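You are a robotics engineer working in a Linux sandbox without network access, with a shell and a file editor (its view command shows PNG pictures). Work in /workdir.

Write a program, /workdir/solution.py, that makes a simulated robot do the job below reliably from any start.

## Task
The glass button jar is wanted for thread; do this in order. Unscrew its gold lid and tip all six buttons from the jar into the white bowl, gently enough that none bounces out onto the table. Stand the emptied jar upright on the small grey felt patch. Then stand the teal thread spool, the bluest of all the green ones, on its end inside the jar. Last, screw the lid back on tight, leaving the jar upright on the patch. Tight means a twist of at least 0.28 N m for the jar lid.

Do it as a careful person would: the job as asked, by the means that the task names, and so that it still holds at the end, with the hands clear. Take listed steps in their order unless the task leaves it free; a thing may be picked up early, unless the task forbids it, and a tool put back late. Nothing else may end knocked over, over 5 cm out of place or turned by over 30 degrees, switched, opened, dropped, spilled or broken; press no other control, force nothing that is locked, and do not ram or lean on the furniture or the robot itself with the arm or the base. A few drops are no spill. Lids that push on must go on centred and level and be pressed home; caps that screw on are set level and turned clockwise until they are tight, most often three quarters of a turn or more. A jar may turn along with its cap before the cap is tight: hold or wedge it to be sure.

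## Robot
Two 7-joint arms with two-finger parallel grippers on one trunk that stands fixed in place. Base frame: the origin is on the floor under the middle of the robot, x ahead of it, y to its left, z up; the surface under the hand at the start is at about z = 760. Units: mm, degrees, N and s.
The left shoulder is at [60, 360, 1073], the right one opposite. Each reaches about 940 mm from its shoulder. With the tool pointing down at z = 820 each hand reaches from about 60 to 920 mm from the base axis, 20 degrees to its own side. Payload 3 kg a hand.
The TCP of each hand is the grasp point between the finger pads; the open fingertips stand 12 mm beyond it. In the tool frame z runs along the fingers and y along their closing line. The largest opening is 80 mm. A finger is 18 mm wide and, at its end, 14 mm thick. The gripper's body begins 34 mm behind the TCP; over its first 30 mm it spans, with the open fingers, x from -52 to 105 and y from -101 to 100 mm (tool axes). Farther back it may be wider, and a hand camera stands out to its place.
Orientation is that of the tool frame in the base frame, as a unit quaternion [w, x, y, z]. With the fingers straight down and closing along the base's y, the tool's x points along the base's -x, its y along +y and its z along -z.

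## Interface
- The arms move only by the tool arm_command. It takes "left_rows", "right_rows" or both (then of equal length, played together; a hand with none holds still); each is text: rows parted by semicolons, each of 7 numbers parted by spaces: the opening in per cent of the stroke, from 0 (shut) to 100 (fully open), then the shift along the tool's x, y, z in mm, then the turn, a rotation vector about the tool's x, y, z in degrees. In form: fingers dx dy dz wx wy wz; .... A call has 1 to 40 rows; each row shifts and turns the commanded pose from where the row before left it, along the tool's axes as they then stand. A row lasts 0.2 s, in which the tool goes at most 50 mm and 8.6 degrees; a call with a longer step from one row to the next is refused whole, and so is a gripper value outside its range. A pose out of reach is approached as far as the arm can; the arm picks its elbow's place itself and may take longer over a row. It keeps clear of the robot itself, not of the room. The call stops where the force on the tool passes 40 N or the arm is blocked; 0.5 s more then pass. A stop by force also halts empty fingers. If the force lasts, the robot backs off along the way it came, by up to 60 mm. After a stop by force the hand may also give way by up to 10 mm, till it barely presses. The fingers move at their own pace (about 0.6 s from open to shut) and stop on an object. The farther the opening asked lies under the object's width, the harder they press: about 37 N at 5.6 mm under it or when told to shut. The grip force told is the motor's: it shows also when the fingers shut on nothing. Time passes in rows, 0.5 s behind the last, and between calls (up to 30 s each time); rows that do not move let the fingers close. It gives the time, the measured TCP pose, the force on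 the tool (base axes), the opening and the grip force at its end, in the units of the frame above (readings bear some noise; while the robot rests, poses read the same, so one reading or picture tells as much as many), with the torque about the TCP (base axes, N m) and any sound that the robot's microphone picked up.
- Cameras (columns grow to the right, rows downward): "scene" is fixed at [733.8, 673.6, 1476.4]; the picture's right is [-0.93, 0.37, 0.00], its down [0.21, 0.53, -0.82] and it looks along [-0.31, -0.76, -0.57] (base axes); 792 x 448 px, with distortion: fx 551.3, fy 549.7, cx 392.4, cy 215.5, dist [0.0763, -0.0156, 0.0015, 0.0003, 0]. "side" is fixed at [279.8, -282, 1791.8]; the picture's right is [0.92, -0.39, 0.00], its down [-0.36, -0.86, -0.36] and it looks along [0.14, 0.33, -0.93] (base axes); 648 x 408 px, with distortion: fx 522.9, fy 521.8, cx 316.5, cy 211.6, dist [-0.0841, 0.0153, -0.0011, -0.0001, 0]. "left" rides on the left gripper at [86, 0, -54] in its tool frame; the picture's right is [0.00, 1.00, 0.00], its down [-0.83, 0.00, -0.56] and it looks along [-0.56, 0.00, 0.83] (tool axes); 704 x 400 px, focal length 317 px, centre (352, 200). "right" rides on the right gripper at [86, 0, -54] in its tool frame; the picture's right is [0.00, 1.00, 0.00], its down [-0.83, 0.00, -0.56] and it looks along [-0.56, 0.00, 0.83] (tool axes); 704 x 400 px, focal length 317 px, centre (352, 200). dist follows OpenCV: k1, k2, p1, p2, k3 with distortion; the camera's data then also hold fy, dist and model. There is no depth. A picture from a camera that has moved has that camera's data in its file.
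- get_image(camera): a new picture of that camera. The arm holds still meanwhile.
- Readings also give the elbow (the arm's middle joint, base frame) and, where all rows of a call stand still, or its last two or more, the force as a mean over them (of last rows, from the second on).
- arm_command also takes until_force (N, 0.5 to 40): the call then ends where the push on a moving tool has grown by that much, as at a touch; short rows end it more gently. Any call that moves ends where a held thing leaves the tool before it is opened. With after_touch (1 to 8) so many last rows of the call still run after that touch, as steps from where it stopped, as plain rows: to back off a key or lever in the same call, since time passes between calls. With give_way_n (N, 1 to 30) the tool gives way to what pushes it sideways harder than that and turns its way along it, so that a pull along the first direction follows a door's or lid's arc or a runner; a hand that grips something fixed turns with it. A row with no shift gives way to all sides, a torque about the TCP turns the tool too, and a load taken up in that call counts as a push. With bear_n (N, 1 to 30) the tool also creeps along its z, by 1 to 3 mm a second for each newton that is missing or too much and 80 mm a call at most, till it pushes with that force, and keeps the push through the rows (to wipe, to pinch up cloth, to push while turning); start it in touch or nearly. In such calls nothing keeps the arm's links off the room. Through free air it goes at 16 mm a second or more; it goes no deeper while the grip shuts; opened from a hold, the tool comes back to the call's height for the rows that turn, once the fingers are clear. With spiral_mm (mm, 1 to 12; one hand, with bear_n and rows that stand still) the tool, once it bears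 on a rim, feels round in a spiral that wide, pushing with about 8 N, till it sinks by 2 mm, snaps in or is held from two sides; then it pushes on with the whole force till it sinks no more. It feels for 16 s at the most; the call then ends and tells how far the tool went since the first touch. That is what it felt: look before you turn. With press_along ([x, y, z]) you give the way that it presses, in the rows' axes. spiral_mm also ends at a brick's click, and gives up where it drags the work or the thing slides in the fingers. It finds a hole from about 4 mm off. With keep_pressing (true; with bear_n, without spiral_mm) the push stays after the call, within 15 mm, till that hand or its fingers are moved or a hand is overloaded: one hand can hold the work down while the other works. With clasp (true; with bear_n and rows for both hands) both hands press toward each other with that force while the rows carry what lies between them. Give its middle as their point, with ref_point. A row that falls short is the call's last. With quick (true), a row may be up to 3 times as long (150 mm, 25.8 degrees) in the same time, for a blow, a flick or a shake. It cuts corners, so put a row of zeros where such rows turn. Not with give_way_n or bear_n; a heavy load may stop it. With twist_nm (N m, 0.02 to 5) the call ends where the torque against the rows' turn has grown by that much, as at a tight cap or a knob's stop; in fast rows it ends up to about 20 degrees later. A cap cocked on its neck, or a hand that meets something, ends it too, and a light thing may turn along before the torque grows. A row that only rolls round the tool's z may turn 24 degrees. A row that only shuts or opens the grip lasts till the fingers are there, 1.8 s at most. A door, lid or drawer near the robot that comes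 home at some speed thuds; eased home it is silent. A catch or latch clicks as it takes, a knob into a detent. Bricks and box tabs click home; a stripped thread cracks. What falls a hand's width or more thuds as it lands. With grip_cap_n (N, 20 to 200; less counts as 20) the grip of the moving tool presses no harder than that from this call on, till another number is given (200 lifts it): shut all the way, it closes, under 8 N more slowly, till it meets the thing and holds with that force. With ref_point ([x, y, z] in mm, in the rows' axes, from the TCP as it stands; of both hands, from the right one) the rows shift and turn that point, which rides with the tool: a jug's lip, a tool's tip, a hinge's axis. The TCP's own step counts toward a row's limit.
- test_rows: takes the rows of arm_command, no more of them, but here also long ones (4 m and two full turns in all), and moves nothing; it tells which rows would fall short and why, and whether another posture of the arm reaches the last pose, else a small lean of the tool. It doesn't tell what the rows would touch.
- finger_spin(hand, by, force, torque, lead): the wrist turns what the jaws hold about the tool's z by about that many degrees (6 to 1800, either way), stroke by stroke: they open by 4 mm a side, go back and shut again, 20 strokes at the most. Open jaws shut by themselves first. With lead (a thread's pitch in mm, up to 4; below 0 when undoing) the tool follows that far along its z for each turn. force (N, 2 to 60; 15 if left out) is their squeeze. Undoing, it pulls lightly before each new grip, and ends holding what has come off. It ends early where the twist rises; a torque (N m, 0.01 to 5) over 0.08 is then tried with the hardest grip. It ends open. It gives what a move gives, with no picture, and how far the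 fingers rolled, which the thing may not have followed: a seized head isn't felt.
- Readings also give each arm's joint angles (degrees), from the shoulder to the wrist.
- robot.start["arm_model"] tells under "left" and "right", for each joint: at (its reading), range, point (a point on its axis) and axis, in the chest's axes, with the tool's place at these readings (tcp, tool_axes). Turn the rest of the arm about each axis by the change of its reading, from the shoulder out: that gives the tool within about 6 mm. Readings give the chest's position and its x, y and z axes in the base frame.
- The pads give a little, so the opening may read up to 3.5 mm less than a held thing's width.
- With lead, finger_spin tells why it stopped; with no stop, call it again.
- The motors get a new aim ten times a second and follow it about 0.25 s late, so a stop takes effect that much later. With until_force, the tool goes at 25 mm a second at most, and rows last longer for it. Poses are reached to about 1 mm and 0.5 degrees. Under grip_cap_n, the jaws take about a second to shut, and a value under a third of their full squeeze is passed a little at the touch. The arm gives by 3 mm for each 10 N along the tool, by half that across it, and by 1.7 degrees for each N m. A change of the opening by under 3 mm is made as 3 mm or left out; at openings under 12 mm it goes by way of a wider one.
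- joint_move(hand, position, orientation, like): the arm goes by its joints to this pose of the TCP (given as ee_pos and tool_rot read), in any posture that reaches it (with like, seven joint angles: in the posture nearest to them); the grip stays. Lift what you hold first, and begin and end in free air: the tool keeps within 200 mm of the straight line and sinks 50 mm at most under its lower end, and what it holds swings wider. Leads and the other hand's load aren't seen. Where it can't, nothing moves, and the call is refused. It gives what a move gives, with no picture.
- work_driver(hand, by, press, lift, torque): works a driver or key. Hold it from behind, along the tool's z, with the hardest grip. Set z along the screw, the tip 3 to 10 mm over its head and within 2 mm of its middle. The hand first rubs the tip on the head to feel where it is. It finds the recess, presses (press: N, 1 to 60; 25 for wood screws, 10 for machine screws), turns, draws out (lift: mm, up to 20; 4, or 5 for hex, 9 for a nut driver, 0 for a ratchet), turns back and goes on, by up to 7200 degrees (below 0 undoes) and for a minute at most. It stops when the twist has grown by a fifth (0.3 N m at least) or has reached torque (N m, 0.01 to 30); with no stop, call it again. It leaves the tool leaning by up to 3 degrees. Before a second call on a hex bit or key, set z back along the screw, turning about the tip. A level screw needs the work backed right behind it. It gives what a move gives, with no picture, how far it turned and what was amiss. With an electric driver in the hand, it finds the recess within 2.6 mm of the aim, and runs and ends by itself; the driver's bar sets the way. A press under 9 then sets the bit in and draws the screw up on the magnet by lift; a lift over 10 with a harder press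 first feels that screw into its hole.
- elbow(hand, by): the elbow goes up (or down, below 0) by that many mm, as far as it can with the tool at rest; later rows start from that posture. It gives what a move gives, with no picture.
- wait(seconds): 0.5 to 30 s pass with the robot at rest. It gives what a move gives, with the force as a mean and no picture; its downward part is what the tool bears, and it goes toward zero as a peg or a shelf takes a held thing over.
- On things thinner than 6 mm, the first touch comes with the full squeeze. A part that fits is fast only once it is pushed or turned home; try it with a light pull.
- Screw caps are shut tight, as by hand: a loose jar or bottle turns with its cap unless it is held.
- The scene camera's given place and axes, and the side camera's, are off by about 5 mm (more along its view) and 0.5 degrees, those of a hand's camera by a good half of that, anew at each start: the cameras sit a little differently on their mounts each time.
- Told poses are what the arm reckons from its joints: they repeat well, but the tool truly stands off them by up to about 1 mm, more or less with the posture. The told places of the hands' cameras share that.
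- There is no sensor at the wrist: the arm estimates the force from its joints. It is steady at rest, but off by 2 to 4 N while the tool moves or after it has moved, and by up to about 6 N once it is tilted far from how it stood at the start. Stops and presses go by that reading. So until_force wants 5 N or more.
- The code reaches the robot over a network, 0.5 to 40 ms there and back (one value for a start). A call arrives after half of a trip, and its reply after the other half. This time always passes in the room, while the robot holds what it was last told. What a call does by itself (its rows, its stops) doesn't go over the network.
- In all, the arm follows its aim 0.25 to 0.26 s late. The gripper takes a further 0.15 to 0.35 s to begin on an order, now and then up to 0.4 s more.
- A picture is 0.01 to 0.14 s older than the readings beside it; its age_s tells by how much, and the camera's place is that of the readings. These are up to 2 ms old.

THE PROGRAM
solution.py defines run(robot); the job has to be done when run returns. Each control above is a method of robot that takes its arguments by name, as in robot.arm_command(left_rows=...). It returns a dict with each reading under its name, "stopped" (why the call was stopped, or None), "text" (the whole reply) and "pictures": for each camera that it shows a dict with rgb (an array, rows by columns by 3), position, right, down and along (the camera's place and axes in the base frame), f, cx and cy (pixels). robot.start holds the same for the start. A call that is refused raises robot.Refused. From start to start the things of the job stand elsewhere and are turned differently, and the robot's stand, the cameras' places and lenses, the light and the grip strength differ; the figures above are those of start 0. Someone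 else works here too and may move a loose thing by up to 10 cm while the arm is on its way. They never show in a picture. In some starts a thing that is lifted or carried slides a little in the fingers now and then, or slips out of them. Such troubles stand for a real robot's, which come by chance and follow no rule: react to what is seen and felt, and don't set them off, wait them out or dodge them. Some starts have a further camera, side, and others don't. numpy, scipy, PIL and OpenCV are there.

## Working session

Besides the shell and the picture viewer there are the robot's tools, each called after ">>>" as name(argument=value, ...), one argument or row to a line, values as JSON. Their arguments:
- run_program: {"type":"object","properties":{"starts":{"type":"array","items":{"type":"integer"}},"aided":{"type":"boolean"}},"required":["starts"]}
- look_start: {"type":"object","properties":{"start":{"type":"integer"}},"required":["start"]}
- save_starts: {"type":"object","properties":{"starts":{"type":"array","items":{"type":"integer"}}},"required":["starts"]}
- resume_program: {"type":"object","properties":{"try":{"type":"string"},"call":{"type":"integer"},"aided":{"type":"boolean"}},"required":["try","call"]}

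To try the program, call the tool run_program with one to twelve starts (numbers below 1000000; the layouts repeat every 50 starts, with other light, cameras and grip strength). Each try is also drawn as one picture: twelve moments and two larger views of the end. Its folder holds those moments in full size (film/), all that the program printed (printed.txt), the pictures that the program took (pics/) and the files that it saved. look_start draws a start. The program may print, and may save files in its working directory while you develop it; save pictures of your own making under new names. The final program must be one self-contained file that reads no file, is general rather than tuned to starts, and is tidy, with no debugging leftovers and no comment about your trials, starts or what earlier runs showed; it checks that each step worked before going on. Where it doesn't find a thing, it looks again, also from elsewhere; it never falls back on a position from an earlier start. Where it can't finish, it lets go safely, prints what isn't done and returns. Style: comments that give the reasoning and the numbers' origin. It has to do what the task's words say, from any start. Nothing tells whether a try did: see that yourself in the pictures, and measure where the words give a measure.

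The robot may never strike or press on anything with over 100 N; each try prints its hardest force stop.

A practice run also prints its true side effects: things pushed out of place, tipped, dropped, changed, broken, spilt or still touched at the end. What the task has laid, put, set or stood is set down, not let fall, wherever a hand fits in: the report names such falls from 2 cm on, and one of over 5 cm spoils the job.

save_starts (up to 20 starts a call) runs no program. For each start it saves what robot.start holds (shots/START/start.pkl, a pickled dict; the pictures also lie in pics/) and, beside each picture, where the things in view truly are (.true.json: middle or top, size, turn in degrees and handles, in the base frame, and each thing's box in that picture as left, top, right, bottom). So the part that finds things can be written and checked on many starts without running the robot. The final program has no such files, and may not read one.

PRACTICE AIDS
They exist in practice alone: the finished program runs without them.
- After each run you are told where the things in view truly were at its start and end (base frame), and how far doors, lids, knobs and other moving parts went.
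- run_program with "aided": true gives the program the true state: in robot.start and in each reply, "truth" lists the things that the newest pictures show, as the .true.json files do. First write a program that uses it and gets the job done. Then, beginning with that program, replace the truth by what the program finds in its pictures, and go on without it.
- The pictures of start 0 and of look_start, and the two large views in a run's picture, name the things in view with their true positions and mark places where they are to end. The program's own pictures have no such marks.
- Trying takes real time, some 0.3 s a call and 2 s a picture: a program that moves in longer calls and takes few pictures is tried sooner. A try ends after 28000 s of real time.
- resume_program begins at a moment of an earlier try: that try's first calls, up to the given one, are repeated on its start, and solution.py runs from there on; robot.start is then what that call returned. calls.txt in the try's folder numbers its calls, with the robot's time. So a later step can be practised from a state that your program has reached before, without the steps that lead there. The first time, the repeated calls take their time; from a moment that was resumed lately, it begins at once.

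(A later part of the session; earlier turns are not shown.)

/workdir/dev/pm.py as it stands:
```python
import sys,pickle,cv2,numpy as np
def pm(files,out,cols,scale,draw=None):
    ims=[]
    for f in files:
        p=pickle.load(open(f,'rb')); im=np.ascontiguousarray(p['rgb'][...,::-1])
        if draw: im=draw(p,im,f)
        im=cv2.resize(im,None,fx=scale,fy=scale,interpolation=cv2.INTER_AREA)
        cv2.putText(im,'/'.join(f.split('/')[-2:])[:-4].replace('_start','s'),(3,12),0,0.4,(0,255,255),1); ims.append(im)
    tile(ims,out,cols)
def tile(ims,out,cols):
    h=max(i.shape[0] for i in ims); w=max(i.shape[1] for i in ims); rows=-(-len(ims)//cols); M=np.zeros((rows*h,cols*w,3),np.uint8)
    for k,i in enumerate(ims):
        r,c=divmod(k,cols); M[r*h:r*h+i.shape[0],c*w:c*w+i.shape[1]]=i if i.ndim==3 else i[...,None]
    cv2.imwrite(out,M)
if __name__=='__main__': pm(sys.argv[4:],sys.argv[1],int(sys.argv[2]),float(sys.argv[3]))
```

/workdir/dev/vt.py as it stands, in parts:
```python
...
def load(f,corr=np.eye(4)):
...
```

```bash
cd /workdir && python3 - <<'E'
import glob,pickle
for f in sorted(glob.glob('runs/050_start84/[0-9]*.pkl'),key=lambda f:int(f.split('/')[-1].split('_')[0])):
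    n=int(f.split('/')[-1].split('_')[0])
    if 170<n<445:
        d=pickle.load(open(f,'rb')); o=[]
        for t in d['truth'] or []:
            if t['name']=='thread spool' and t['size'][0]==35 or t['name']=='button jar': o.append((t['name'][-3:],[int(x) for x in t['centre']],t.get('tilt'),t.get('yaw')))
        print(f.split('/')[-1][:-4],o)
E
awk '$1>=308 && $1<=325' runs/050_start84/poses.txt | cut -c1-250 | sed 's/L \[.*R \[/R [/'
```

```text
171_see_jar_left [('jar', [393, 230, 812], 0, -83.0), ('ool', [858, 39, 778], 90, 31.0)]
173_spool_in_jar_left [('jar', [393, 230, 812], 0, -83.0), ('ool', [858, 39, 778], 90, 31.0)]
176_see_spool_left [('jar', [393, 230, 812], 0, -83.0), ('ool', [858, 39, 778], 90, 31.0)]
183_spool_shift_left [('jar', [393, 230, 812], 0, -83.0), ('ool', [858, 39, 778], 90, 31.0)]
189_see_spool_left [('jar', [393, 230, 812], 0, -83.0), ('ool', [876, 46, 778], 90, 31.0)]
192_spool_shift_left [('jar', [393, 230, 812], 0, -83.0), ('ool', [876, 46, 778], 90, 31.0)]
200_see_felt_left [('jar', [393, 230, 812], 0, -83.0), ('ool', [876, 46, 778], 90, 31.0)]
202_see_jar_left [('jar', [393, 230, 812], 0, -83.0), ('ool', [876, 46, 778], 90, 31.0)]
204_see_jar_left [('jar', [393, 230, 812], 0, -83.0), ('ool', [876, 46, 778], 90, 31.0)]
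206_spool_in_jar_left [('jar', [393, 230, 812], 0, -83.0), ('ool', [876, 46, 778], 90, 31.0)]
209_see_spool_left [('jar', [393, 230, 812], 0, -83.0), ('ool', [876, 46, 778], 90, 31.0)]
215_spool_shift_left [('jar', [393, 230, 812], 0, -83.0), ('ool', [876, 46, 778], 90, 31.0)]
223_see_felt_left [('jar', [393, 230, 812], 0, -83.0), ('ool', [876, 46, 778], 90, 31.0)]
225_see_jar_left [('jar', [393, 230, 812], 0, -83.0), ('ool', [876, 46, 778], 90, 31.0)]
227_see_jar_left [('jar', [393, 230, 812], 0, -83.0), ('ool', [876, 46, 778], 90, 31.0)]
229_spool_in_jar_left [('jar', [393, 230, 812], 0, -83.0), ('ool', [876, 46, 778], 90, 31.0)]
232_see_spool_left [('jar', [393, 230, 812], 0, -83.0), ('ool', [876, 46, 778], 90, 31.0)]
238_spool_shift_left [('jar', [393, 230, 812], 0, -83.0), ('ool', [876, 46, 778], 90, 31.0)]
243_pick_spool_left [('jar', [393, 230, 812], 0, -83.0), ('ool', [860, 72, 829], 110, 62.0)]
250_see_felt_left [('jar', [393, 230, 812], 0, -83.0), ('ool', [888, 88, 785], 179, -60.0)]
252_see_jar_left [('jar', [393, 230, 812], 0, -83.0), ('ool', [888, 88, 785], 179, -60.0)]
254_see_jar_left [('jar', [393, 230, 812], 0, -83.0), ('ool', [888, 88, 785], 179, -60.0)]
256_spool_in_jar_left [('jar', [393, 230, 812], 0, -83.0), ('ool', [888, 88, 785], 179, -60.0)]
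259_see_spool_left [('jar', [393, 230, 812], 0, -83.0), ('ool', [888, 88, 785], 179, -60.0)]
261_see_spool_left [('jar', [393, 230, 812], 0, -83.0), ('ool', [888, 88, 785], 179, -60.0)]
265_spool_shift_left [('jar', [393, 230, 812], 0, -83.0), ('ool', [888, 88, 785], 179, -60.0)]
270_pick_spool_left [('jar', [393, 230, 812], 0, -83.0), ('ool', [873, 113, 848], 179, -60.0)]
277_line_up_left [('jar', [393, 230, 812], 0, -83.0), ('ool', [394, 229, 903], 176, -120.0)]
278_line_up_right [('jar', [393, 230, 812], 0, -83.0), ('ool', [394, 229, 903], 176, -120.0)]
280_line_up_left [('jar', [393, 230, 812], 0, -83.0), ('ool', [393, 229, 894], 174, -120.0)]
281_line_up_right [('jar', [393, 230, 812], 0, -83.0), ('ool', [393, 229, 894], 174, -120.0)]
283_line_up_left [('jar', [393, 230, 812], 0, -83.0), ('ool', [393, 229, 894], 171, -120.0)]
284_line_up_right [('jar', [393, 230, 812], 0, -83.0), ('ool', [393, 229, 894], 171, -120.0)]
286_line_up_left [('jar', [393, 230, 812], 0, -83.0), ('ool', [393, 229, 893], 169, -120.0)]
287_line_up_right [('jar', [393, 230, 812], 0, -83.0), ('ool', [393, 229, 893], 169, -120.0)]
297_see_jar_left [('jar', [393, 230, 812], 0, -83.0), ('ool', [393, 233, 795], 157, -114.0)]
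299_spool_in_jar_left [('jar', [393, 230, 812], 0, -83.0), ('ool', [393, 233, 795], 157, -114.0)]
301_see_jar_left [('jar', [393, 230, 812], 0, -83.0), ('ool', [393, 233, 795], 157, -114.0)]
307_hold_jar_right [('jar', [393, 230, 812], 0, -83.0), ('ool', [393, 233, 795], 157, -114.0)]
309_hold_jar_right [('jar', [393, 230, 812], 0, -83.0), ('ool', [393, 233, 795], 157, -114.0)]
311_hold_jar_right [('jar', [393, 230, 812], 0, -83.0), ('ool', [393, 233, 795], 157, -114.0)]
316_see_jar_in_hand_right [('jar', [392, 228, 833], 0, -83.0), ('ool', [392, 231, 816], 157, -114.0)]
320_see_jar_in_hand_right [('jar', [391, 229, 834], 0, -83.0), ('ool', [388, 229, 817], 157, -115.0)]
330_see_jar_left [('jar', [392, 230, 812], 0, -83.0), ('ool', [392, 232, 795], 157, -114.0)]
332_spool_in_jar_left [('jar', [392, 230, 812], 0, -83.0), ('ool', [392, 232, 795], 157, -114.0)]
334_see_jar_left [('jar', [392, 230, 812], 0, -83.0), ('ool', [392, 232, 795], 157, -114.0)]
340_hold_jar_right [('jar', [392, 230, 812], 0, -83.0), ('ool', [392, 232, 795], 157, -114.0)]
342_hold_jar_right [('jar', [392, 230, 812], 0, -83.0), ('ool', [392, 232, 795], 157, -114.0)]
344_hold_jar_right [('jar', [392, 230, 812], 0, -83.0), ('ool', [392, 232, 795], 157, -114.0)]
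349_see_jar_in_hand_right [('jar', [392, 228, 833], 0, -83.0), ('ool', [391, 231, 816], 157, -114.0)]
353_see_jar_in_hand_right [('jar', [392, 229, 833], 0, -83.0), ('ool', [389, 229, 816], 157, -115.0)]
363_see_jar_left [('jar', [392, 229, 812], 0, -83.0), ('ool', [391, 232, 795], 157, -115.0)]
365_spool_in_jar_left [('jar', [392, 229, 812], 0, -83.0), ('ool', [391, 232, 795], 157, -115.0)]
367_see_jar_left [('jar', [392, 229, 812], 0, -83.0), ('ool', [391, 232, 795], 157, -115.0)]
374_hold_jar_right [('jar', [392, 229, 812], 0, -83.0), ('ool', [391, 232, 795], 157, -115.0)]
376_hold_jar_right [('jar', [392, 229, 812], 0, -83.0), ('ool', [391, 232, 795], 157, -115.0)]
378_hold_jar_right [('jar', [392, 229, 812], 0, -83.0), ('ool', [391, 232, 795], 157, -115.0)]
383_see_jar_in_hand_right [('jar', [391, 228, 813], 1, -84.0), ('ool', [390, 230, 795], 157, -116.0)]
393_see_felt_left [('jar', [391, 226, 812], 0, -84.0), ('ool', [389, 229, 795], 157, -118.0)]
395_see_jar_left [('jar', [391, 226, 812], 0, -84.0), ('ool', [389, 229, 795], 157, -118.0)]
397_see_jar_left [('jar', [391, 226, 812], 0, -84.0), ('ool', [389, 229, 795], 157, -118.0)]
399_spool_in_jar_left [('jar', [391, 226, 812], 0, -84.0), ('ool', [389, 229, 795], 157, -118.0)]
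401_see_jar_left [('jar', [391, 226, 812], 0, -84.0), ('ool', [389, 229, 795], 157, -118.0)]
403_spool_in_jar_left [('jar', [391, 226, 812], 0, -84.0), ('ool', [389, 229, 795], 157, -118.0)]
405_see_jar_left [('jar', [391, 226, 812], 0, -84.0), ('ool', [389, 229, 795], 157, -118.0)]
411_hold_jar_right [('jar', [391, 226, 812], 0, -84.0), ('ool', [389, 229, 795], 157, -118.0)]
413_hold_jar_right [('jar', [391, 226, 812], 0, -84.0), ('ool', [389, 229, 795], 157, -118.0)]
415_hold_jar_right [('jar', [391, 226, 812], 0, -84.0), ('ool', [389, 229, 795], 157, -118.0)]
420_see_jar_in_hand_right [('jar', [390, 225, 833], 0, -84.0), ('ool', [388, 228, 816], 157, -117.0)]
424_see_jar_in_hand_right [('jar', [390, 226, 834], 0, -84.0), ('ool', [380, 225, 817], 180, -139.0)]
434_see_jar_left [('jar', [390, 226, 812], 0, -84.0), ('ool', [380, 225, 795], 180, -138.0)]
436_spool_in_jar_left [('jar', [390, 226, 812], 0, -84.0), ('ool', [380, 225, 795], 180, -138.0)]
438_see_jar_left [('jar', [390, 226, 812], 0, -84.0), ('ool', [380, 225, 795], 180, -138.0)]
440_see_jar_left [('jar', [390, 226, 812], 0, -84.0), ('ool', [380, 225, 795], 180, -138.0)]
442_spool_in_jar_left [('jar', [390, 226, 812], 0, -84.0), ('ool', [380, 225, 795], 180, -138.0)]
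444_see_jar_left [('jar', [390, 226, 812], 0, -84.0), ('ool', [380, 225, 795], 180, -138.0)]
308 arm_c R [445.2,165.7,815.9] o79.9 F[3.1,-3.3,1.9] M[0.04,-0.04,-0.21] q[32,54,5,92,79,83,34]
310 arm_c R [421.6,194.1,816.1] o79.9 F[2.2,-1.6,1.5] M[0.02,-0.08,-0.04] q[34,54,7,93,81,80,34]
312 arm_c R [397.6,223.1,815.4] o79.9 F[3.7,-3.3,3.3] M[-0.07,-0.13,-0.12] q[38,54,7,92,84,77,34]
313 arm_c R [396.4,223.1,816.6] o79.9 F[4.3,-2.1,2.7] M[0.04,-0.03,0.05] q[38,54,8,93,84,77,34]
314 arm_c R [396.6,223.2,816.6] o63.1 F[4.5,-3.3,2.0] M[0.0,-0.02,-0.12] q[37,54,8,93,84,77,34]
315 arm_c R [396.4,222.9,838.1] o63.1 F[2.2,-3.0,0.0] M[-0.07,-0.05,-0.27] q[37,51,8,95,84,77,35]
318 arm_c R [391.3,222.6,841.7] o63.1 F[1.0,-3.6,0.5] M[0.08,0.0,0.08] q[56,35,5,109,115,21,-41]
319 arm_c R [395.8,224.0,839.2] o63.1 F[2.9,-1.6,0.1] M[-0.05,0.09,-0.09] q[36,51,9,95,83,76,35]
321 arm_c R [394.5,223.8,828.2] o63.1 F[4.0,-1.7,0.4] M[-0.08,-0.01,0.03] q[37,52,9,94,83,75,34]
322 arm_c R [395.1,224.0,817.6] o63.1 F[3.6,-3.4,3.0] M[-0.01,-0.02,-0.12] q[37,54,9,93,83,75,33]
323 arm_c R [395.1,223.9,817.5] o79.9 F[3.7,-3.3,2.7] M[0.01,-0.05,-0.11] q[37,54,9,93,83,75,33]
324 arm_c R [395.1,224.0,817.6] o79.9 F[3.5,-3.2,2.8] M[0.01,-0.06,-0.12] q[37,54,9,93,83,75,33]
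```

```bash
cd /workdir && ./lg 050_start84 186 196 | cut -c1-200;  ./lg 050_start84 210 218 | cut -c1-200; ./lg 050_start84 236 243 | cut -c1-200; ./lg 050_start84 275 299 | cut -c1-200
```

```text
 187 271.6 see_spool 
 189 272.9 shot 189_see_spool_left.pkl
 189 272.9 bluest_green [875.3 47.8 777.5] 110 -> ([878.3 44.8 785.],0.71,0.42) 
 189 272.9 find_spool [875.3 47.8 777.5] 110 0.57 -> T[875.2 45.6 777.5] z[-51 86 0] 
 189 272.9 <see_spool [875.2 45.6 777.5] err [-0.8 -0.4] 
 189 272.9 spool_grips -> [12] 
 190 274.2 left.fingers 42 opening 41.7 
 191 275.3 spool_shift 
 192 275.3 shot 192_spool_shift_left.pkl
 192 275.3 <spool_shift -> [-0.7 -0. 0.] 
 193 276.2 descend left T[869.7 53.6 789.] z[34 -57 -74] 6
 194 278.4 STOP arm_command stopped in row 9 (left hand): the force on the tool changed by as much as was asked; the commanded pose now lies on the ro
 194 278.4 left.feel T[869.7 53.6 789.] z[34 -57 -74] -> True T[866.3 58.2 794.5] z[34 -57 -74] 
 194 278.4 !! descend the left hand met something
 194 278.4 !! pick_spool the left hand met something
 194 278.4 !! insert_spool the left hand met something
 194 278.4 !! spool_to_jar the left hand met something
 194 278.4 let_go 
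 194 278.4 free_worker 
 195 279.7 free_holder 
 210 295.5 left.fingers 42 opening 41.7 
 214 302.8 spool_shift 
 215 302.8 shot 215_spool_shift_left.pkl
 215 302.8 <spool_shift -> [-1. 0.8 0.] 
 216 303.8 descend left T[869.7 54. 789.] z[35 -57 -74] 6
 217 306.1 STOP arm_command stopped in row 9 (left hand): the force on the tool changed by as much as was asked; the commanded pose now lies on the ro
 217 306.1 left.feel T[869.7 54. 789.] z[35 -57 -74] -> True T[866.7 57.5 793.3] z[35 -58 -74] 
 217 306.1 !! descend the left hand met something
 217 306.1 !! pick_spool the left hand met something
 217 306.1 !! insert_spool the left hand met something
 217 306.1 !! spool_to_jar the left hand met something
 217 306.1 let_go 
 217 306.1 free_worker 
 218 307.4 free_holder 
 237 332.1 spool_shift 
 238 332.1 shot 238_spool_shift_left.pkl
 238 332.1 <spool_shift -> [-0.9 0.7 0.] 
 239 333.1 descend left T[869.9 53.8 789.] z[35 -57 -74] 6
 240 335.6 STOP arm_command stopped in row 9 (left hand): the force on the tool changed by as much as was asked; the commanded pose now lies on the ro
 240 335.6 left.feel T[869.9 53.8 789.] z[35 -57 -74] -> True T[868.2 57. 792.7] z[34 -57 -74] 
 240 335.6 take left spool T[874.7 45.8 777.5] z[-52 86 0] 35
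 241 337.0 left.fingers 0 opening 34.2 
 243 338.7 shot 243_pick_spool_left.pkl
 243 338.7 see_spool_in_hand .
 243 338.7 <pick_spool -> False 
 243 338.7 put_aside left [8]
 277 381.5 shot 277_line_up_left.pkl
 278 381.5 shot 278_line_up_right.pkl
 278 381.5 find_ring 763 [392.7 228.6 763.] 30 [6] -> T[394.3 231.1 764.2]  
 278 381.5 find_ring 763 [392.7 228.6 763.] 30 [6] -> T[393. 227.1 762.5]  
 278 381.5 see_spool_in_hand . .
 280 382.6 shot 280_line_up_left.pkl
 281 382.6 shot 281_line_up_right.pkl
 281 382.6 find_ring 763 [394.3 231.1 763.] 30 [6] -> T[394.2 230.4 764.2]  
 281 382.6 find_ring 763 [394.3 231.1 763.] 30 [6] -> T[393.1 227. 762.5]  
 281 382.6 see_spool_in_hand . .
 283 383.6 shot 283_line_up_left.pkl
 284 383.6 shot 284_line_up_right.pkl
 284 383.6 find_ring 763 [394.2 230.4 763.] 30 [6] -> T[394.3 230.3 764.3]  
 284 383.6 find_ring 763 [394.2 230.4 763.] 30 [6] -> T[393. 227.1 762.4]  
 284 383.6 see_spool_in_hand . .
 286 384.6 shot 286_line_up_left.pkl
 287 384.6 shot 287_line_up_right.pkl
 287 384.6 find_ring 763 [394.3 230.3 763.] 30 [6] -> T[394.2 230.3 764.4]  
 287 384.6 find_ring 763 [394.3 230.3 763.] 30 [6] -> T[393. 227.1 762.5]  
 287 384.6 see_spool_in_hand . .
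 287 384.6 descend left T[394.2 226.6 877.3] z[-32 -40 -86] 4
 288 387.4 left.feel T[394.2 226.6 877.3] z[-32 -40 -86] -> False T[394.5 226.8 877.8] z[-32 -40 -86] 
 289 388.5 left.fingers 55 opening 54.6 
 293 396.4 keep_spool_upright 
 293 396.4 spool_in_jar 
 293 396.4 see_jar 
 297 401.4 shot 297_see_jar_left.pkl
 297 401.4 find_lid 864 [394.2 230.3 861.] 110 [6] 
 297 401.4 find_ring 763 [394.2 230.3 861.] 110 [6] -> T[392.1 228.5 763.8]  
 297 401.4 <see_jar [392.1 228.5 763.] err [-0.9 -1.5] 
 299 403.1 shot 299_spool_in_jar_left.pkl
 299 403.1 <spool_in_jar -> 9.21 
 299 403.1 rock_jar 
 299 403.1 plan_hold ()
 299 403.1 see_jar 
```

```bash
cd /workdir && cat src/d_shot.py src/e_see.py
```

```text
# ---------------------------------------------------------------- pictures

def told_pose(picture):
    return pose(picture["position"], np.transpose([picture[k] for k in ("right", "down", "along")]))


def blur(image, sigma):
    return cv2.GaussianBlur(image, (0, 0), sigma)


def sample(image, uv):
    """Image values at pixel places; pixel (0, 0) has its middle at (0.5, 0.5)."""
    flat = (uv.reshape(-1, uv.shape[-2], 2) - 0.5).astype(np.float32)
    values = cv2.remap(image, flat, None, cv2.INTER_LINEAR, borderMode=cv2.BORDER_REPLICATE)
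    return values.reshape(uv.shape[:-1] + image.shape[2:])


def table_tint(picture):
    """Channel gains that make the table grey; it fills the brighter half of a view from above."""
    rgb = blur(picture["rgb"].astype(np.float32), 2).reshape(-1, 3)
    level = rgb.mean(1)
    colour = np.median(rgb[(level > np.median(level[rgb.max(1) < 245])) & (rgb.max(1) < 245)], 0)
    return (colour.mean() / colour).astype(np.float32)


class Shot:
    """One picture with its camera's place, white-balanced, and with hidden parts marked."""

    def __init__(self, picture, correction, gains):
        self.told = told_pose(picture)
        self.frame = self.told @ correction
        self.focal = np.array([picture["f"], picture.get("fy", picture["f"])], float)
        self.centre = np.array([picture["cx"], picture["cy"]], float)
        rgb = np.ascontiguousarray(picture["rgb"])
        if picture.get("dist") is not None:
            K = np.vstack([np.column_stack([np.diag(self.focal), self.centre]), Z])
            rgb = cv2.undistort(rgb, K, np.array(picture["dist"], float))
        # Balancing must not tint what is burnt out, so all channels are cut at the same level.
        self.rgb = np.minimum(rgb * gains, 255 * gains.min()).astype(np.float32)
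        self.shown = np.zeros(rgb.shape[:2], np.float32)
        self.shown[2:-2, 2:-2] = 1

    @property
    def place(self):
        return self.frame[:3, 3]

    def project(self, points):
        local = (points - self.place) @ self.frame[:3, :3]
        return self.centre + self.focal * local[..., :2] / np.maximum(local[..., 2:], 1)

    def hit(self, uv, z):
        """Where the lines of sight through these pixels meet the level z."""
        flat = (np.asarray(uv) - self.centre) / self.focal
        sight = np.concatenate([flat, np.ones_like(flat[..., :1])], -1) @ self.frame[:3, :3].T
        return self.place + sight * (z - self.place[2]) / np.minimum(sight[..., 2:], -1e-3)

    def cover(self, points):
        """Mask of the pixels inside the outline of a convex solid."""
        mask = np.zeros(self.shown.shape, np.uint8)
        if ((points - self.place) @ self.frame[:3, 2]).min() > 5:
            cv2.fillConvexPoly(mask, cv2.convexHull(self.project(points).astype(np.int32)), 1)
        return mask > 0

    def hide_gripper(self, T, opening, margin):
        """Mark what a gripper at T hides: pads, slanting shanks and body, grown by margin mm."""
        m, inner = margin, opening / 2
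        solids = [[(x, side * y, z) for x in (-9 - m, 9 + m) for y, z in section]
                  for side in (-1, 1) for section in (
                      [(y, z) for y in (inner - m, inner + 14 + m) for z in (12 + m, -8 - m)],
                      [(inner + 4 - m, -8), (inner + 16 + m, -4), (inner + 14 - m, -36), (inner + 38 + m, -36)])]
        solids.append([(x, y, z) for x in (-20, 20) for y in (-100, 100) for z in (-34, -110)])
        for solid in solids:
            self.shown[self.cover(np.array(solid) @ T[:3, :3].T + T[:3, 3])] = 0

    def plan(self, image, z, centre, reach, scale):
        """The image as seen straight from above at level z: values, where they are valid, places."""
        steps = np.arange(-reach, reach + scale, scale)
        points = np.dstack([*np.meshgrid(centre[0] + steps, centre[1] + steps, indexing="ij"),
                            np.full((len(steps),) * 2, z)])
        uv = self.project(points)
        return sample(image, uv), sample(self.shown, uv) > 0.99, points

    def tones(self, sigma):
        """Log brightness, and how yellow and how green each pixel is, free of the exposure."""
        r, g, b = np.log(blur(self.rgb, sigma) + 8).transpose(2, 0, 1)
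        return (r + g + b) / 3, (r + g) / 2 - b, g - r


# ---------------------------------------------------------------- finding things

def ramp(value, zero, one):
    return ((value - zero) / (one - zero)).clip(0, 1)


def goldness(shot):
    """The gold measures 0.4 to 0.8 in yellow, the jar's cream label and the floor under 0.25."""
    _, yellow, green = shot.tones(0.8)
    return ramp(yellow, 0.15, 0.45) * ramp(green, -0.42, -0.28) * ramp(green, 0.2, 0.08)


def thin_gold(shot, place):
    """Goldness of what is as thin as the neck's ring at that place. The lid may lie right behind it."""
    gold = goldness(shot)
    size = int(9 * shot.focal[0] / np.linalg.norm(place - shot.place))
    return gold - ndimage.grey_opening(gold, (size, size))


def greens(shot, sigma):
    """How surely a pixel is green thread, and how blue that green is (0 none, 1 cyan)."""
    r, g, b = blur(shot.rgb, sigma).transpose(2, 0, 1)
    green = ramp(np.log((g + 8) / (r + 8)), 0.15, 0.5) * (g > 0.95 * b)
    return green, (b - r) / np.maximum(g - r, 6)


def tealness(shot, divide):
    """How surely a pixel is green thread with a blueness over divide."""
    return greens(shot, 0.8)[0] * ramp(greens(shot, 1.5)[1], divide - 0.1, divide + 0.05)


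def circle(radius, z=0.0):
    a = np.linspace(0, 2 * np.pi, 60, endpoint=False)
    return np.column_stack([radius * np.cos(a), radius * np.sin(a), np.full(60, z)])


# Points whose hull is each thing's outline, in its own frame. The lid's origin is the middle of its
# top, the jar's that of its base, the spool's its centre with z along the core.
LID_SHAPE = np.vstack([circle(LID_R), circle(LID_R, -LID_H)])
CAPPED_SHAPE = np.vstack([circle(LID_R), circle(LID_R - 0.5, RING_H - LID_TOP)])
RING_SHAPE = circle(RING_R, RING_H)
JAR_SHAPE = np.vstack([circle(JAR_R + 1), circle(JAR_R + 1, 70), circle(LID_R + 1, LID_TOP + 1)])
SPOOL_SHAPE = np.vstack([circle(SPOOL_R - 0.4 - inset, end * (SPOOL_L / 2 - 1.5 + inset))
                         for end in (-1, 1) for inset in (0, 1.5)])
FELT_SHAPE = np.array([(a * FELT_SIZE[0] / 2, b * FELT_SIZE[1] / 2, 0) for a in (-1, 1) for b in (-1, 1)])


def outline(shot, points):
    """Sides of the convex outline of points in the picture: starts, vectors, outward normals."""
    uv = shot.project(points)
    corners = uv[cv2.convexHull(uv.astype(np.float32), returnPoints=False)[:, 0]]
    sides = np.roll(corners, -1, 0) - corners
    return corners, sides, unit(sides[:, ::-1] * (1, -1))


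def fit_outline(views, shape, T, slack, search, ridge=False, axes=np.eye(3)):
    """Move a shape from the pose T until its outline lies on the edge of a score image.

    views are (shot, score) pairs, with the score high inside the thing, or along a thin ridge.
    slack is how far each of the shifts along, and turns about, the axes may be expected to go.
    search is how many mm off the outline may be. Gives the pose and the share of the visible
    outline that was found.
    """
    def placed(x):
        x = x * slack
        return pose(T[:3, 3] + axes @ x[:3], turn(axes @ x[3:], 1) @ T[:3, :3])

    def offsets(x):
        points = shape @ placed(x)[:3, :3].T + placed(x)[:3, 3]
        parts = []
        for (shot, _), edge in zip(views, edges):
            corners, _, normals = outline(shot, points)
            parts.append((edge @ normals.T - (corners * normals).sum(1)).max(1))
        return np.concatenate(parts)

    def misfit(x):
        # Edges far off the outline belong to something else and count less and less. Neighbouring
        # edge points err together, so all of them count as about a dozen good to a pixel.
        d = offsets(x) / spread
        return np.append(0.3 * spread * np.sign(d) * np.sqrt(np.log1p(d * d)), x)

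    slack, x = np.array(slack, float), np.zeros(6)
    for width in (search, search, search / 2, search / 4, 0):
        edges, tried = [], 0
        for shot, score in views:
            corners, sides, normals = outline(shot, shape @ placed(x)[:3, :3].T + placed(x)[:3, 3])
            ends = np.cumsum(np.linalg.norm(sides, axis=1))
            along = (np.arange(150) + 0.5) * ends[-1] / 150
            i = np.searchsorted(ends, along)
            spots = corners[i] + sides[i] - unit(sides[i]) * (ends[i] - along)[:, None]
            per_mm = shot.focal[0] / max((placed(x)[:3, :3] @ shape.mean(0) + placed(x)[:3, 3] - shot.place)
                                         @ shot.frame[:3, 2], 30)
            reach = 4 + width * per_mm
            t = np.arange(-reach, reach + 0.1, 0.25)
            profiles = sample(score, spots[:, None] + t[:, None] * normals[i][:, None])
            if ridge:   # matched to the ring's 3 mm wire
                response = ndimage.gaussian_filter1d(profiles, 4 * max(per_mm, 1), axis=1)
            else:       # a full step comes out near 1
                response = -16 * ndimage.gaussian_filter1d(profiles, 4, axis=1, order=1)
            best = (response * np.exp(-0.5 * (t / reach) ** 2)).argmax(1)
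            edge = spots + t[best, None] * normals[i]
            shown = sample(shot.shown, np.stack([spots, edge])).min(0) > 0.99
            found = shown & (response[np.arange(150), best] > 0.15) & (abs(t[best]) < reach - 0.5)
            edges.append(edge[found])
            tried += shown.sum()
        if sum(map(len, edges)) < 20:
            return T, 0.0
        spread = max(1.0, reach / 5)
        x = least_squares(misfit, x, diff_step=None, max_nfev=15).x
    return placed(x), (abs(offsets(x)) < max(1.5, 0.7 * per_mm)).sum() / max(tried, 50)


def correlate(image, kernel):
    return cv2.filter2D(image.astype(np.float32), -1, kernel.astype(np.float32), borderType=cv2.BORDER_CONSTANT)


def stencil(reach, scale):
    steps = scale * np.arange(-int(reach / scale), int(reach / scale) + 1)
    return np.meshgrid(steps, steps, indexing="ij")


def mean_under(values, valid, kernel, least=0.6):
    """Mean of the valid values under a kernel; where less than least of it is seen, it fades."""
    return correlate(values * valid, kernel) / np.maximum(correlate(valid, kernel), least * kernel.sum())


def peak(score, points):
    i = np.unravel_index(score.argmax(), score.shape)
    return points[i], score[i]


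ON_TABLE = (5, 5, 0.01, 0.01, 0.01, 0.01)   # slack of a thing that stands at a known height
ANY_HEIGHT = (5, 5, 10, 0.01, 0.01, 0.01)
ANY_WAY = (5, 5, 5, 8, 8, 8)


def find_lid(shot, z, near, reach, shape=LID_SHAPE, slack=ON_TABLE):
    """Pose of a gold lid whose top is at about the level z, or None."""
    gold = goldness(shot)
    values, valid, points = shot.plan(gold, z, near, reach + 40, 2.0)
    radius = np.hypot(*stencil(40, 2.0))
    score = mean_under(values, valid, radius < LID_R - 2) - mean_under(values, valid, abs(radius - LID_R - 8) < 4)
    for _ in range(3):
        centre, match = peak(score, points)
        if match < 0.35:
            break
        T, share = fit_outline([(shot, gold)], shape, pose(centre), slack, 10)
        if share > 0.6:
            return T
        score[apart(points, centre) < 40] = 0
    return None


def open_side_up(shot, top):
    """Whether a slanting view looks into the lid. Over its flat top the yellow varies by 0.2 at the
    most, and across the hollow with its deep gold wall by 0.55 or more."""
    values, valid, points = shot.plan(shot.tones(1.0)[1], top[2], top, LID_R, 1.0)
    return np.ptp(np.percentile(values[valid & (apart(points, top) < LID_R - 5)], (5, 95))) > 0.37


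def find_ring(shot, base, near, reach, slack=ON_TABLE):
    """Pose of the open jar, standing at the level base, from the gold ring on its neck; or None."""
    gold = thin_gold(shot, at_height(near, base + RING_H))
    values, valid, points = shot.plan(gold, base + RING_H, near, reach + 40, 1.5)
    off = np.hypot(*stencil(36, 1.5)) - RING_R
    wire, within, without = (mean_under(values, valid, abs(off - d) < 2) for d in (0, -7, 7))
    centre, match = peak(wire - np.maximum(within, without), points)
    T, share = fit_outline([(shot, gold)], RING_SHAPE, pose(at_height(centre, base)), slack, 6, ridge=True)
    return T if match > 0.1 and share > 0.55 else None


def find_held_ring(shot, hand, jar):
    """Pose of the open jar in the fingers of a hand, near the pose jar; or None.

    The pads let it slide along the tool's x and z and swing about its y, and in no other way.
    """
    axes, ring = hand[:3, :3], jar @ pose(RING_H * Z)
    gold = thin_gold(shot, ring[:3, 3])
    x, z = stencil(30, 2.0)
    middles = ring[:3, 3] + np.outer(x, axes[:, 0]) + np.outer(z, axes[:, 2])
    best = (-1, ring)
    for angle in range(-32, 33, 4):
        R = turn(axes[:, 1], angle) @ ring[:3, :3]
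        uv = shot.project(middles[:, None] + circle(RING_R) @ R.T)
        seen = sample(shot.shown, uv)
        middle, match = peak((sample(gold, uv) * seen).sum(1) / np.maximum(seen.sum(1), 45), middles)
        best = max(best, (match, pose(middle, R)), key=lambda b: b[0])
    T, share = fit_outline([(shot, gold)], circle(RING_R), best[1], (4, 1, 4, 1, 8, 1), 4, True, axes)
    return T @ pose(-RING_H * Z) if share > 0.6 else None


def slopes(shot, z, near, reach, scale):
    """Plan view of the sharp edges (gradient per mm), of brightness and of colourfulness.

    Shadows have soft borders, and taking out the blurred gradient drops them.
    """
    light, yellow, green = shot.tones(0.7)
    values, valid, points = shot.plan(np.dstack([light, np.hypot(yellow, green)]), z, near, reach, scale)
    light, colour = values.transpose(2, 0, 1)
    dx, dy = np.gradient(blur(light, 0.8) - blur(light, 3), scale)
    return dx, dy, light, blur(colour, 2), ndimage.binary_erosion(valid, iterations=2), points


def find_bowl(shot, near, reach, least=0.7):
    """Pose of the bowl's foot, or None, and its match.

    White on white, it shows by its rim, of which the share least has to be in view.
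    """
    dx, dy, light, colour, valid, points = slopes(shot, TABLE + BOWL_H, near, reach + 70, 1.5)
    if not valid.any():
        return None, 0.0
    weight = valid * (dx * dx + dy * dy) / (dx * dx + dy * dy + 0.003 ** 2)
    x, y = stencil(66, 1.5)
    radius = np.hypot(x, y)
    rim = abs(radius - BOWL_R + 1) < 2.5
    # Even multiples of the angle let dark-to-light and light-to-dark edges count alike, and three
    # of them make the match sharp in direction: a rim scores over 0.44, other things up to 0.3.
    score = sum(correlate(weight * wave(k * np.arctan2(dy, dx)), rim * wave(k * np.arctan2(y, x)))
                for k in (2, 4, 6) for wave in (np.cos, np.sin)) / 3
    score /= np.maximum(correlate(valid, rim), least * rim.sum())
    white = (colour < 0.15) & (light > np.percentile(light[valid], 75) - 0.9)
    score *= ramp(mean_under(white, valid, abs(radius - 50) < 8, 0.8 * least), 0.3, 0.7)
    centre, match = peak(score * (points[..., 0] > GRID_ORIGIN[0] + 60) * (apart(points, near) < reach + 10), points)
    # With so little room to stray in, a close search can trust a weaker match.
    return pose(at_height(centre, TABLE)) if match > (0.36 if reach > 30 else 0.25) else None, match


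def find_felt(shot, near, reach, jar=None, was=None):
    """Pose of the felt's top, or None, and its match.

    It is a plain and colourless rectangle, darker than the table by 0.4 to 1 in log brightness.
    Most of its border has to be in view, unless the jar is close enough to hide it. One corner alone
    fits two ways, so a match counts for less the more it differs from the felt's last pose, was.
    """
    dx, dy, light, colour, valid, points = slopes(shot, TABLE + FELT_H, near, reach + 70, 2.0)
    if not valid.any():
        return None, 0.0
    least = 0.7 if jar is None else np.interp(apart(points, jar), (40, 130, 180), (0.3, 0.4, 0.7))
    size = np.sqrt(dx * dx + dy * dy + 0.015 ** 2)
    dx, dy = dx / size * valid, dy / size * valid
    grey = (colour < 0.2) * (size < 0.03) * (abs(light - np.percentile(light[valid], 75) + 0.8) < 0.55)
    x, y = stencil(68, 2.0)
    best = (0, 0, None)
    for heading in range(0, 180, 4):
        u, v = toward(heading)[:2], toward(heading + 90)[:2]
        a, b = x * u[0] + y * u[1], x * v[0] + y * v[1]
        over_a, over_b = abs(a) - FELT_SIZE[0] / 2, abs(b) - FELT_SIZE[1] / 2
        border = abs(np.maximum(over_a, over_b)) < 2
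        normal = np.where((over_a > over_b)[..., None], np.sign(a)[..., None] * u, np.sign(b)[..., None] * v)
        score = ((correlate(dx, border * normal[..., 0]) + correlate(dy, border * normal[..., 1]))
                 / np.maximum(correlate(valid, border), least * border.sum()))
        inside = abs(np.maximum(over_a, over_b) + 9) < 4
        score *= mean_under(grey, valid, inside, least - 0.25)
        belief = score if was is None else (score * np.interp(apart(points, was[:3, 3]), (8, 20), (1, 0.85))
                                            * (1 if abs(toward(heading) @ was[:3, 0]) > 0.9 else 0.65))
        match, weight = peak(belief, score)
        best = max(best, (weight, match, pose(peak(belief, points)[0], turn(Z, heading))), key=lambda b: b[0])
    _, match, T = best
    return T if match > (0.55 if reach > 150 else 0.5) else None, match


def buttons_in(shot, jar):
    """Whether anything shows on the floor of the jar, seen from straight above.

    Even a button on its edge has 25 square mm that stand out from their surroundings by 0.3 in log
    brightness; the felt under the bare glass stays below 0.2.
    """
    values, _, points = shot.plan(np.log(blur(shot.rgb, 1.2) + 8), jar[2] + JAR_FLOOR + 2, jar, 30, 1.0)
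    floor = (apart(points, jar) < 27).astype(np.float32)
    around = blur(values * floor[..., None], 5) / np.maximum(blur(floor, 5), 1e-3)[..., None]
    return (floor * abs(values - around).max(-1) > 0.25).sum() > 25


def bluest_green(shot, near, reach):
    """The bluest patch of green thread as wide as a spool: its middle, its blueness, and the next one's."""
    green, blue = greens(shot, 1.0)
    values, valid, points = shot.plan(np.dstack([green, green * blue]), TABLE + 25, near, reach + 15, 2.0)
    patch = np.hypot(*stencil(12, 2.0)) < 12
    share, blueness = (mean_under(v, valid, patch) for v in values.transpose(2, 0, 1))
    solid = mean_under(ndimage.binary_fill_holes(values[..., 0] > 0.5), valid, patch)   # the core leaves a hole
    score = blueness / np.maximum(share, 0.5) * (solid > 0.85)
    centre, best = peak(score, points)
    return centre, best, score[apart(points, centre) > SPOOL_L].max()


def teal_among_greens(views):
    """Place of the bluest green spool, and the blueness that divides it from the other greens.

    The light's colour shifts them all, so the divide is set halfway between the bluest and the
    next, and 0.03 lower for the arm's shadow. Gives None if no spool stands out.
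    """
    finds = [bluest_green(shot, middle, 650) for shot, middle in views]
    place, best, _ = max(finds, key=lambda find: find[1])
    halfway = [(first + second) / 2 for p, first, second in finds if apart(p, place) < SPOOL_L and first > second > 0]
    return (place, np.median(halfway) - 0.03) if halfway and best > 0.5 else (None, 0.55)


def find_spool(shot, near, reach, divide):
    """Pose of the teal spool, lying or standing on the table, or None."""
    centre, blueness, _ = bluest_green(shot, near, reach)
    if blueness < divide:
        return None
    teal = tealness(shot, divide)
    values, _, points = shot.plan(teal, TABLE + SPOOL_R, centre, 60, 1.0)
    labels, _ = ndimage.label(ndimage.binary_opening(ndimage.binary_fill_holes(values > 0.5), iterations=4))
    patch = points[labels == max(labels[55:66, 55:66].max(), 1)]
    if len(patch) < 500:
        return None
    middle, lengthwise = patch.mean(0), np.linalg.eigh(np.cov(patch.T))[1][:, 2]
    lying = fit_outline([(shot, teal)], SPOOL_SHAPE, pose(middle, swing(Z, lengthwise)), (5, 5, 0.01, 0.01, 0.01, 15), 6)
    middle = shot.hit(shot.project(middle), TABLE + SPOOL_L / 2 + STUB)
    standing = fit_outline([(shot, teal)], SPOOL_SHAPE, pose(middle), ON_TABLE, 6)
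    T, share = max(lying, standing, key=lambda fit: fit[1])
    return T if share > 0.45 else None


def spool_lean(shot, jar):
    """How far the core is off the middle of the thread, seen from straight above; None if the jar
    holds no spool. Resting on the thread's edge, 16 degrees over, the spool shows 4 mm or more."""
    values, _, points = shot.plan(greens(shot, 0.8)[0], jar[2] + JAR_FLOOR + STUB + SPOOL_L, jar, JAR_R, 0.5)
    whole = ndimage.binary_fill_holes(values > 0.5)
    core = ndimage.binary_opening(whole & (values <= 0.5), iterations=5)
    if whole.sum() * 0.5 ** 2 < 0.6 * np.pi * SPOOL_R ** 2:
        return None
    return apart(points[core].mean(0), points[whole].mean(0)) if core.any() else SPOOL_R


def bare_table(shot):
    """Mask of the table's bare top: the largest smooth and colourless stretch of the picture."""
    light, yellow, green = shot.tones(1.2)
    rough = np.hypot(*np.gradient(light)) > 0.022
    level = np.percentile(light[shot.shown > 0], 75)
    plain = ~rough & (np.hypot(yellow, green) < 0.16) & (light > level - 1.0) & (shot.shown > 0)
    # Specks are grain or stains; opening then cuts the leaks through faint outlines.
    labels, _ = ndimage.label(~plain, np.ones((3, 3)))
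    plain |= np.bincount(labels.ravel())[labels] < 25
    labels, _ = ndimage.label(ndimage.binary_opening(plain, np.hypot(*stencil(4, 1)) < 4.5))
    sizes = np.bincount(labels.ravel())
    sizes[0] = 0
    return labels == sizes.argmax()


def stereo_points(first, second):
    """Points that stand above the table, from two shots of which second is taken further right."""
    uv = np.dstack(np.indices(first.shown.shape)[::-1]) + 0.5
    ground = first.hit(uv, TABLE)
    # Laid over each other at the table's level, the shots differ only by the parallax of height.
    there = second.project(ground)
    pair = [np.log(rgb + 8) for rgb in (first.rgb, sample(second.rgb, there))]
    pair = [(128 + 70 * (blur(p, 0.8) - np.median(p))).clip(0, 255).astype(np.uint8) for p in pair]
    matcher = cv2.StereoSGBM_create(minDisparity=-4, numDisparities=96, blockSize=7, P1=1200, P2=6000,
                                    uniquenessRatio=15, speckleWindowSize=200, speckleRange=1)
    parallax = matcher.compute(*(np.pad(p, ((0, 0), (96, 4), (0, 0)), "edge") for p in pair))[:, 96:-4] / 16
    good = ((parallax > 0) & (first.shown > 0) & ~bare_table(first)
            & (sample(second.shown, there - np.dstack([parallax, 0 * parallax])) > 0.99))
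    sight = ground[good] - first.place
    base = np.linalg.norm(second.place - first.place)
    return first.place + sight / (1 + parallax[good] * (sight @ first.frame[:3, 2]) / (first.focal[0] * base))[:, None]


def clutter_map(pairs):
    """Height of whatever stands on each cell of the map, and the cells seen to be bare."""
    points = np.vstack([stereo_points(*pair) for pair in pairs])
    bare = np.zeros(GRID_SHAPE, bool)
    for shot in (shot for pair in pairs for shot in pair):
        table = bare_table(shot).astype(np.float32)
        bare |= sample(table, shot.project(grid_points())) > 0.99
        # A point through which some camera sees bare table is a false match.
        uv = shot.project(points).astype(int).clip(0, np.array(table.shape[::-1]) - 1)
        points = points[table[uv[:, 1], uv[:, 0]] == 0]
    cells = np.rint((points[:, :2] - GRID_ORIGIN) / CELL).astype(int)
    inside = ((cells >= 0) & (cells < GRID_SHAPE)).all(1)
    heights = np.zeros(GRID_SHAPE)
    np.maximum.at(heights, tuple(cells[inside].T), points[inside, 2] - TABLE)
    heights = ndimage.median_filter(heights, 3)
    # Bare table also shows under what juts out from a tall thing, such as a lever. The ends of such
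    # thin parts are seen poorly, so all that is tall is grown by 20 mm.
    tall = heights > 200
    tall &= ndimage.binary_propagation(tall & ~bare, mask=ndimage.binary_dilation(tall, iterations=6))
    grown = ndimage.maximum_filter((heights + 20) * tall, footprint=np.hypot(*stencil(20, CELL)) <= 20)
    return np.maximum(np.maximum(heights, 15) * ~bare, grown), bare


def obstacles_round(shot, spool):
    """Places at half a spool's height, near the teal one, where there is something else."""
    green = greens(shot, 1.0)[0] > 0.5
    itself = ndimage.binary_dilation(shot.cover(SPOOL_SHAPE @ spool[:3, :3].T + spool[:3, 3]), iterations=3)
    # Contact shadows and cores border on the thread; they are not things of their own.
    other = ~bare_table(shot) & ~ndimage.binary_dilation(green, iterations=22)
    taken = ndimage.binary_opening((green & ~itself) | other, iterations=2)
    values, valid, points = shot.plan(taken.astype(np.float32), spool[2, 3], spool[:3, 3], 90, 1.5)
    return points[(values > 0.5) & valid]


def camera_correction(sightings):
    """The camera's true place in its told frame, from (told frame, pose) sightings of the lid.

    The lid stands still at a known height, so all that differs between the sightings is the
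    camera's doing. The priors are the 3 mm and 0.3 degrees that the cameras are said to be off.
    Also gives the worst misfit in mm.
    """
    seen = [(told, np.linalg.inv(told) @ T[:, 3]) for told, T in sightings]

    def misfit(x):
        correction = pose(x[:3], turn(x[3:6], 1))
        tops = np.array([(told @ correction @ local)[:3] for told, local in seen])
        return np.concatenate([(tops - at_height(x[6:], TABLE + LID_TOP)).ravel() / 0.5, x[:3] / 3, x[3:6] / 0.3])

    fit = least_squares(misfit, np.append(np.zeros(6), sightings[0][1][:2, 3]))
    return pose(fit.x[:3], turn(fit.x[3:6], 1)), 0.5 * abs(fit.fun[:-6]).max()
```

```bash
cd /workdir && python3 dev/pm.py /tmp/a.png 2 1 runs/050_start84/{270_pick_spool_left,277_line_up_left,278_line_up_right,287_line_up_right,192_spool_shift_left,299_spool_in_jar_left}.pkl
```

```text
(no output)
```

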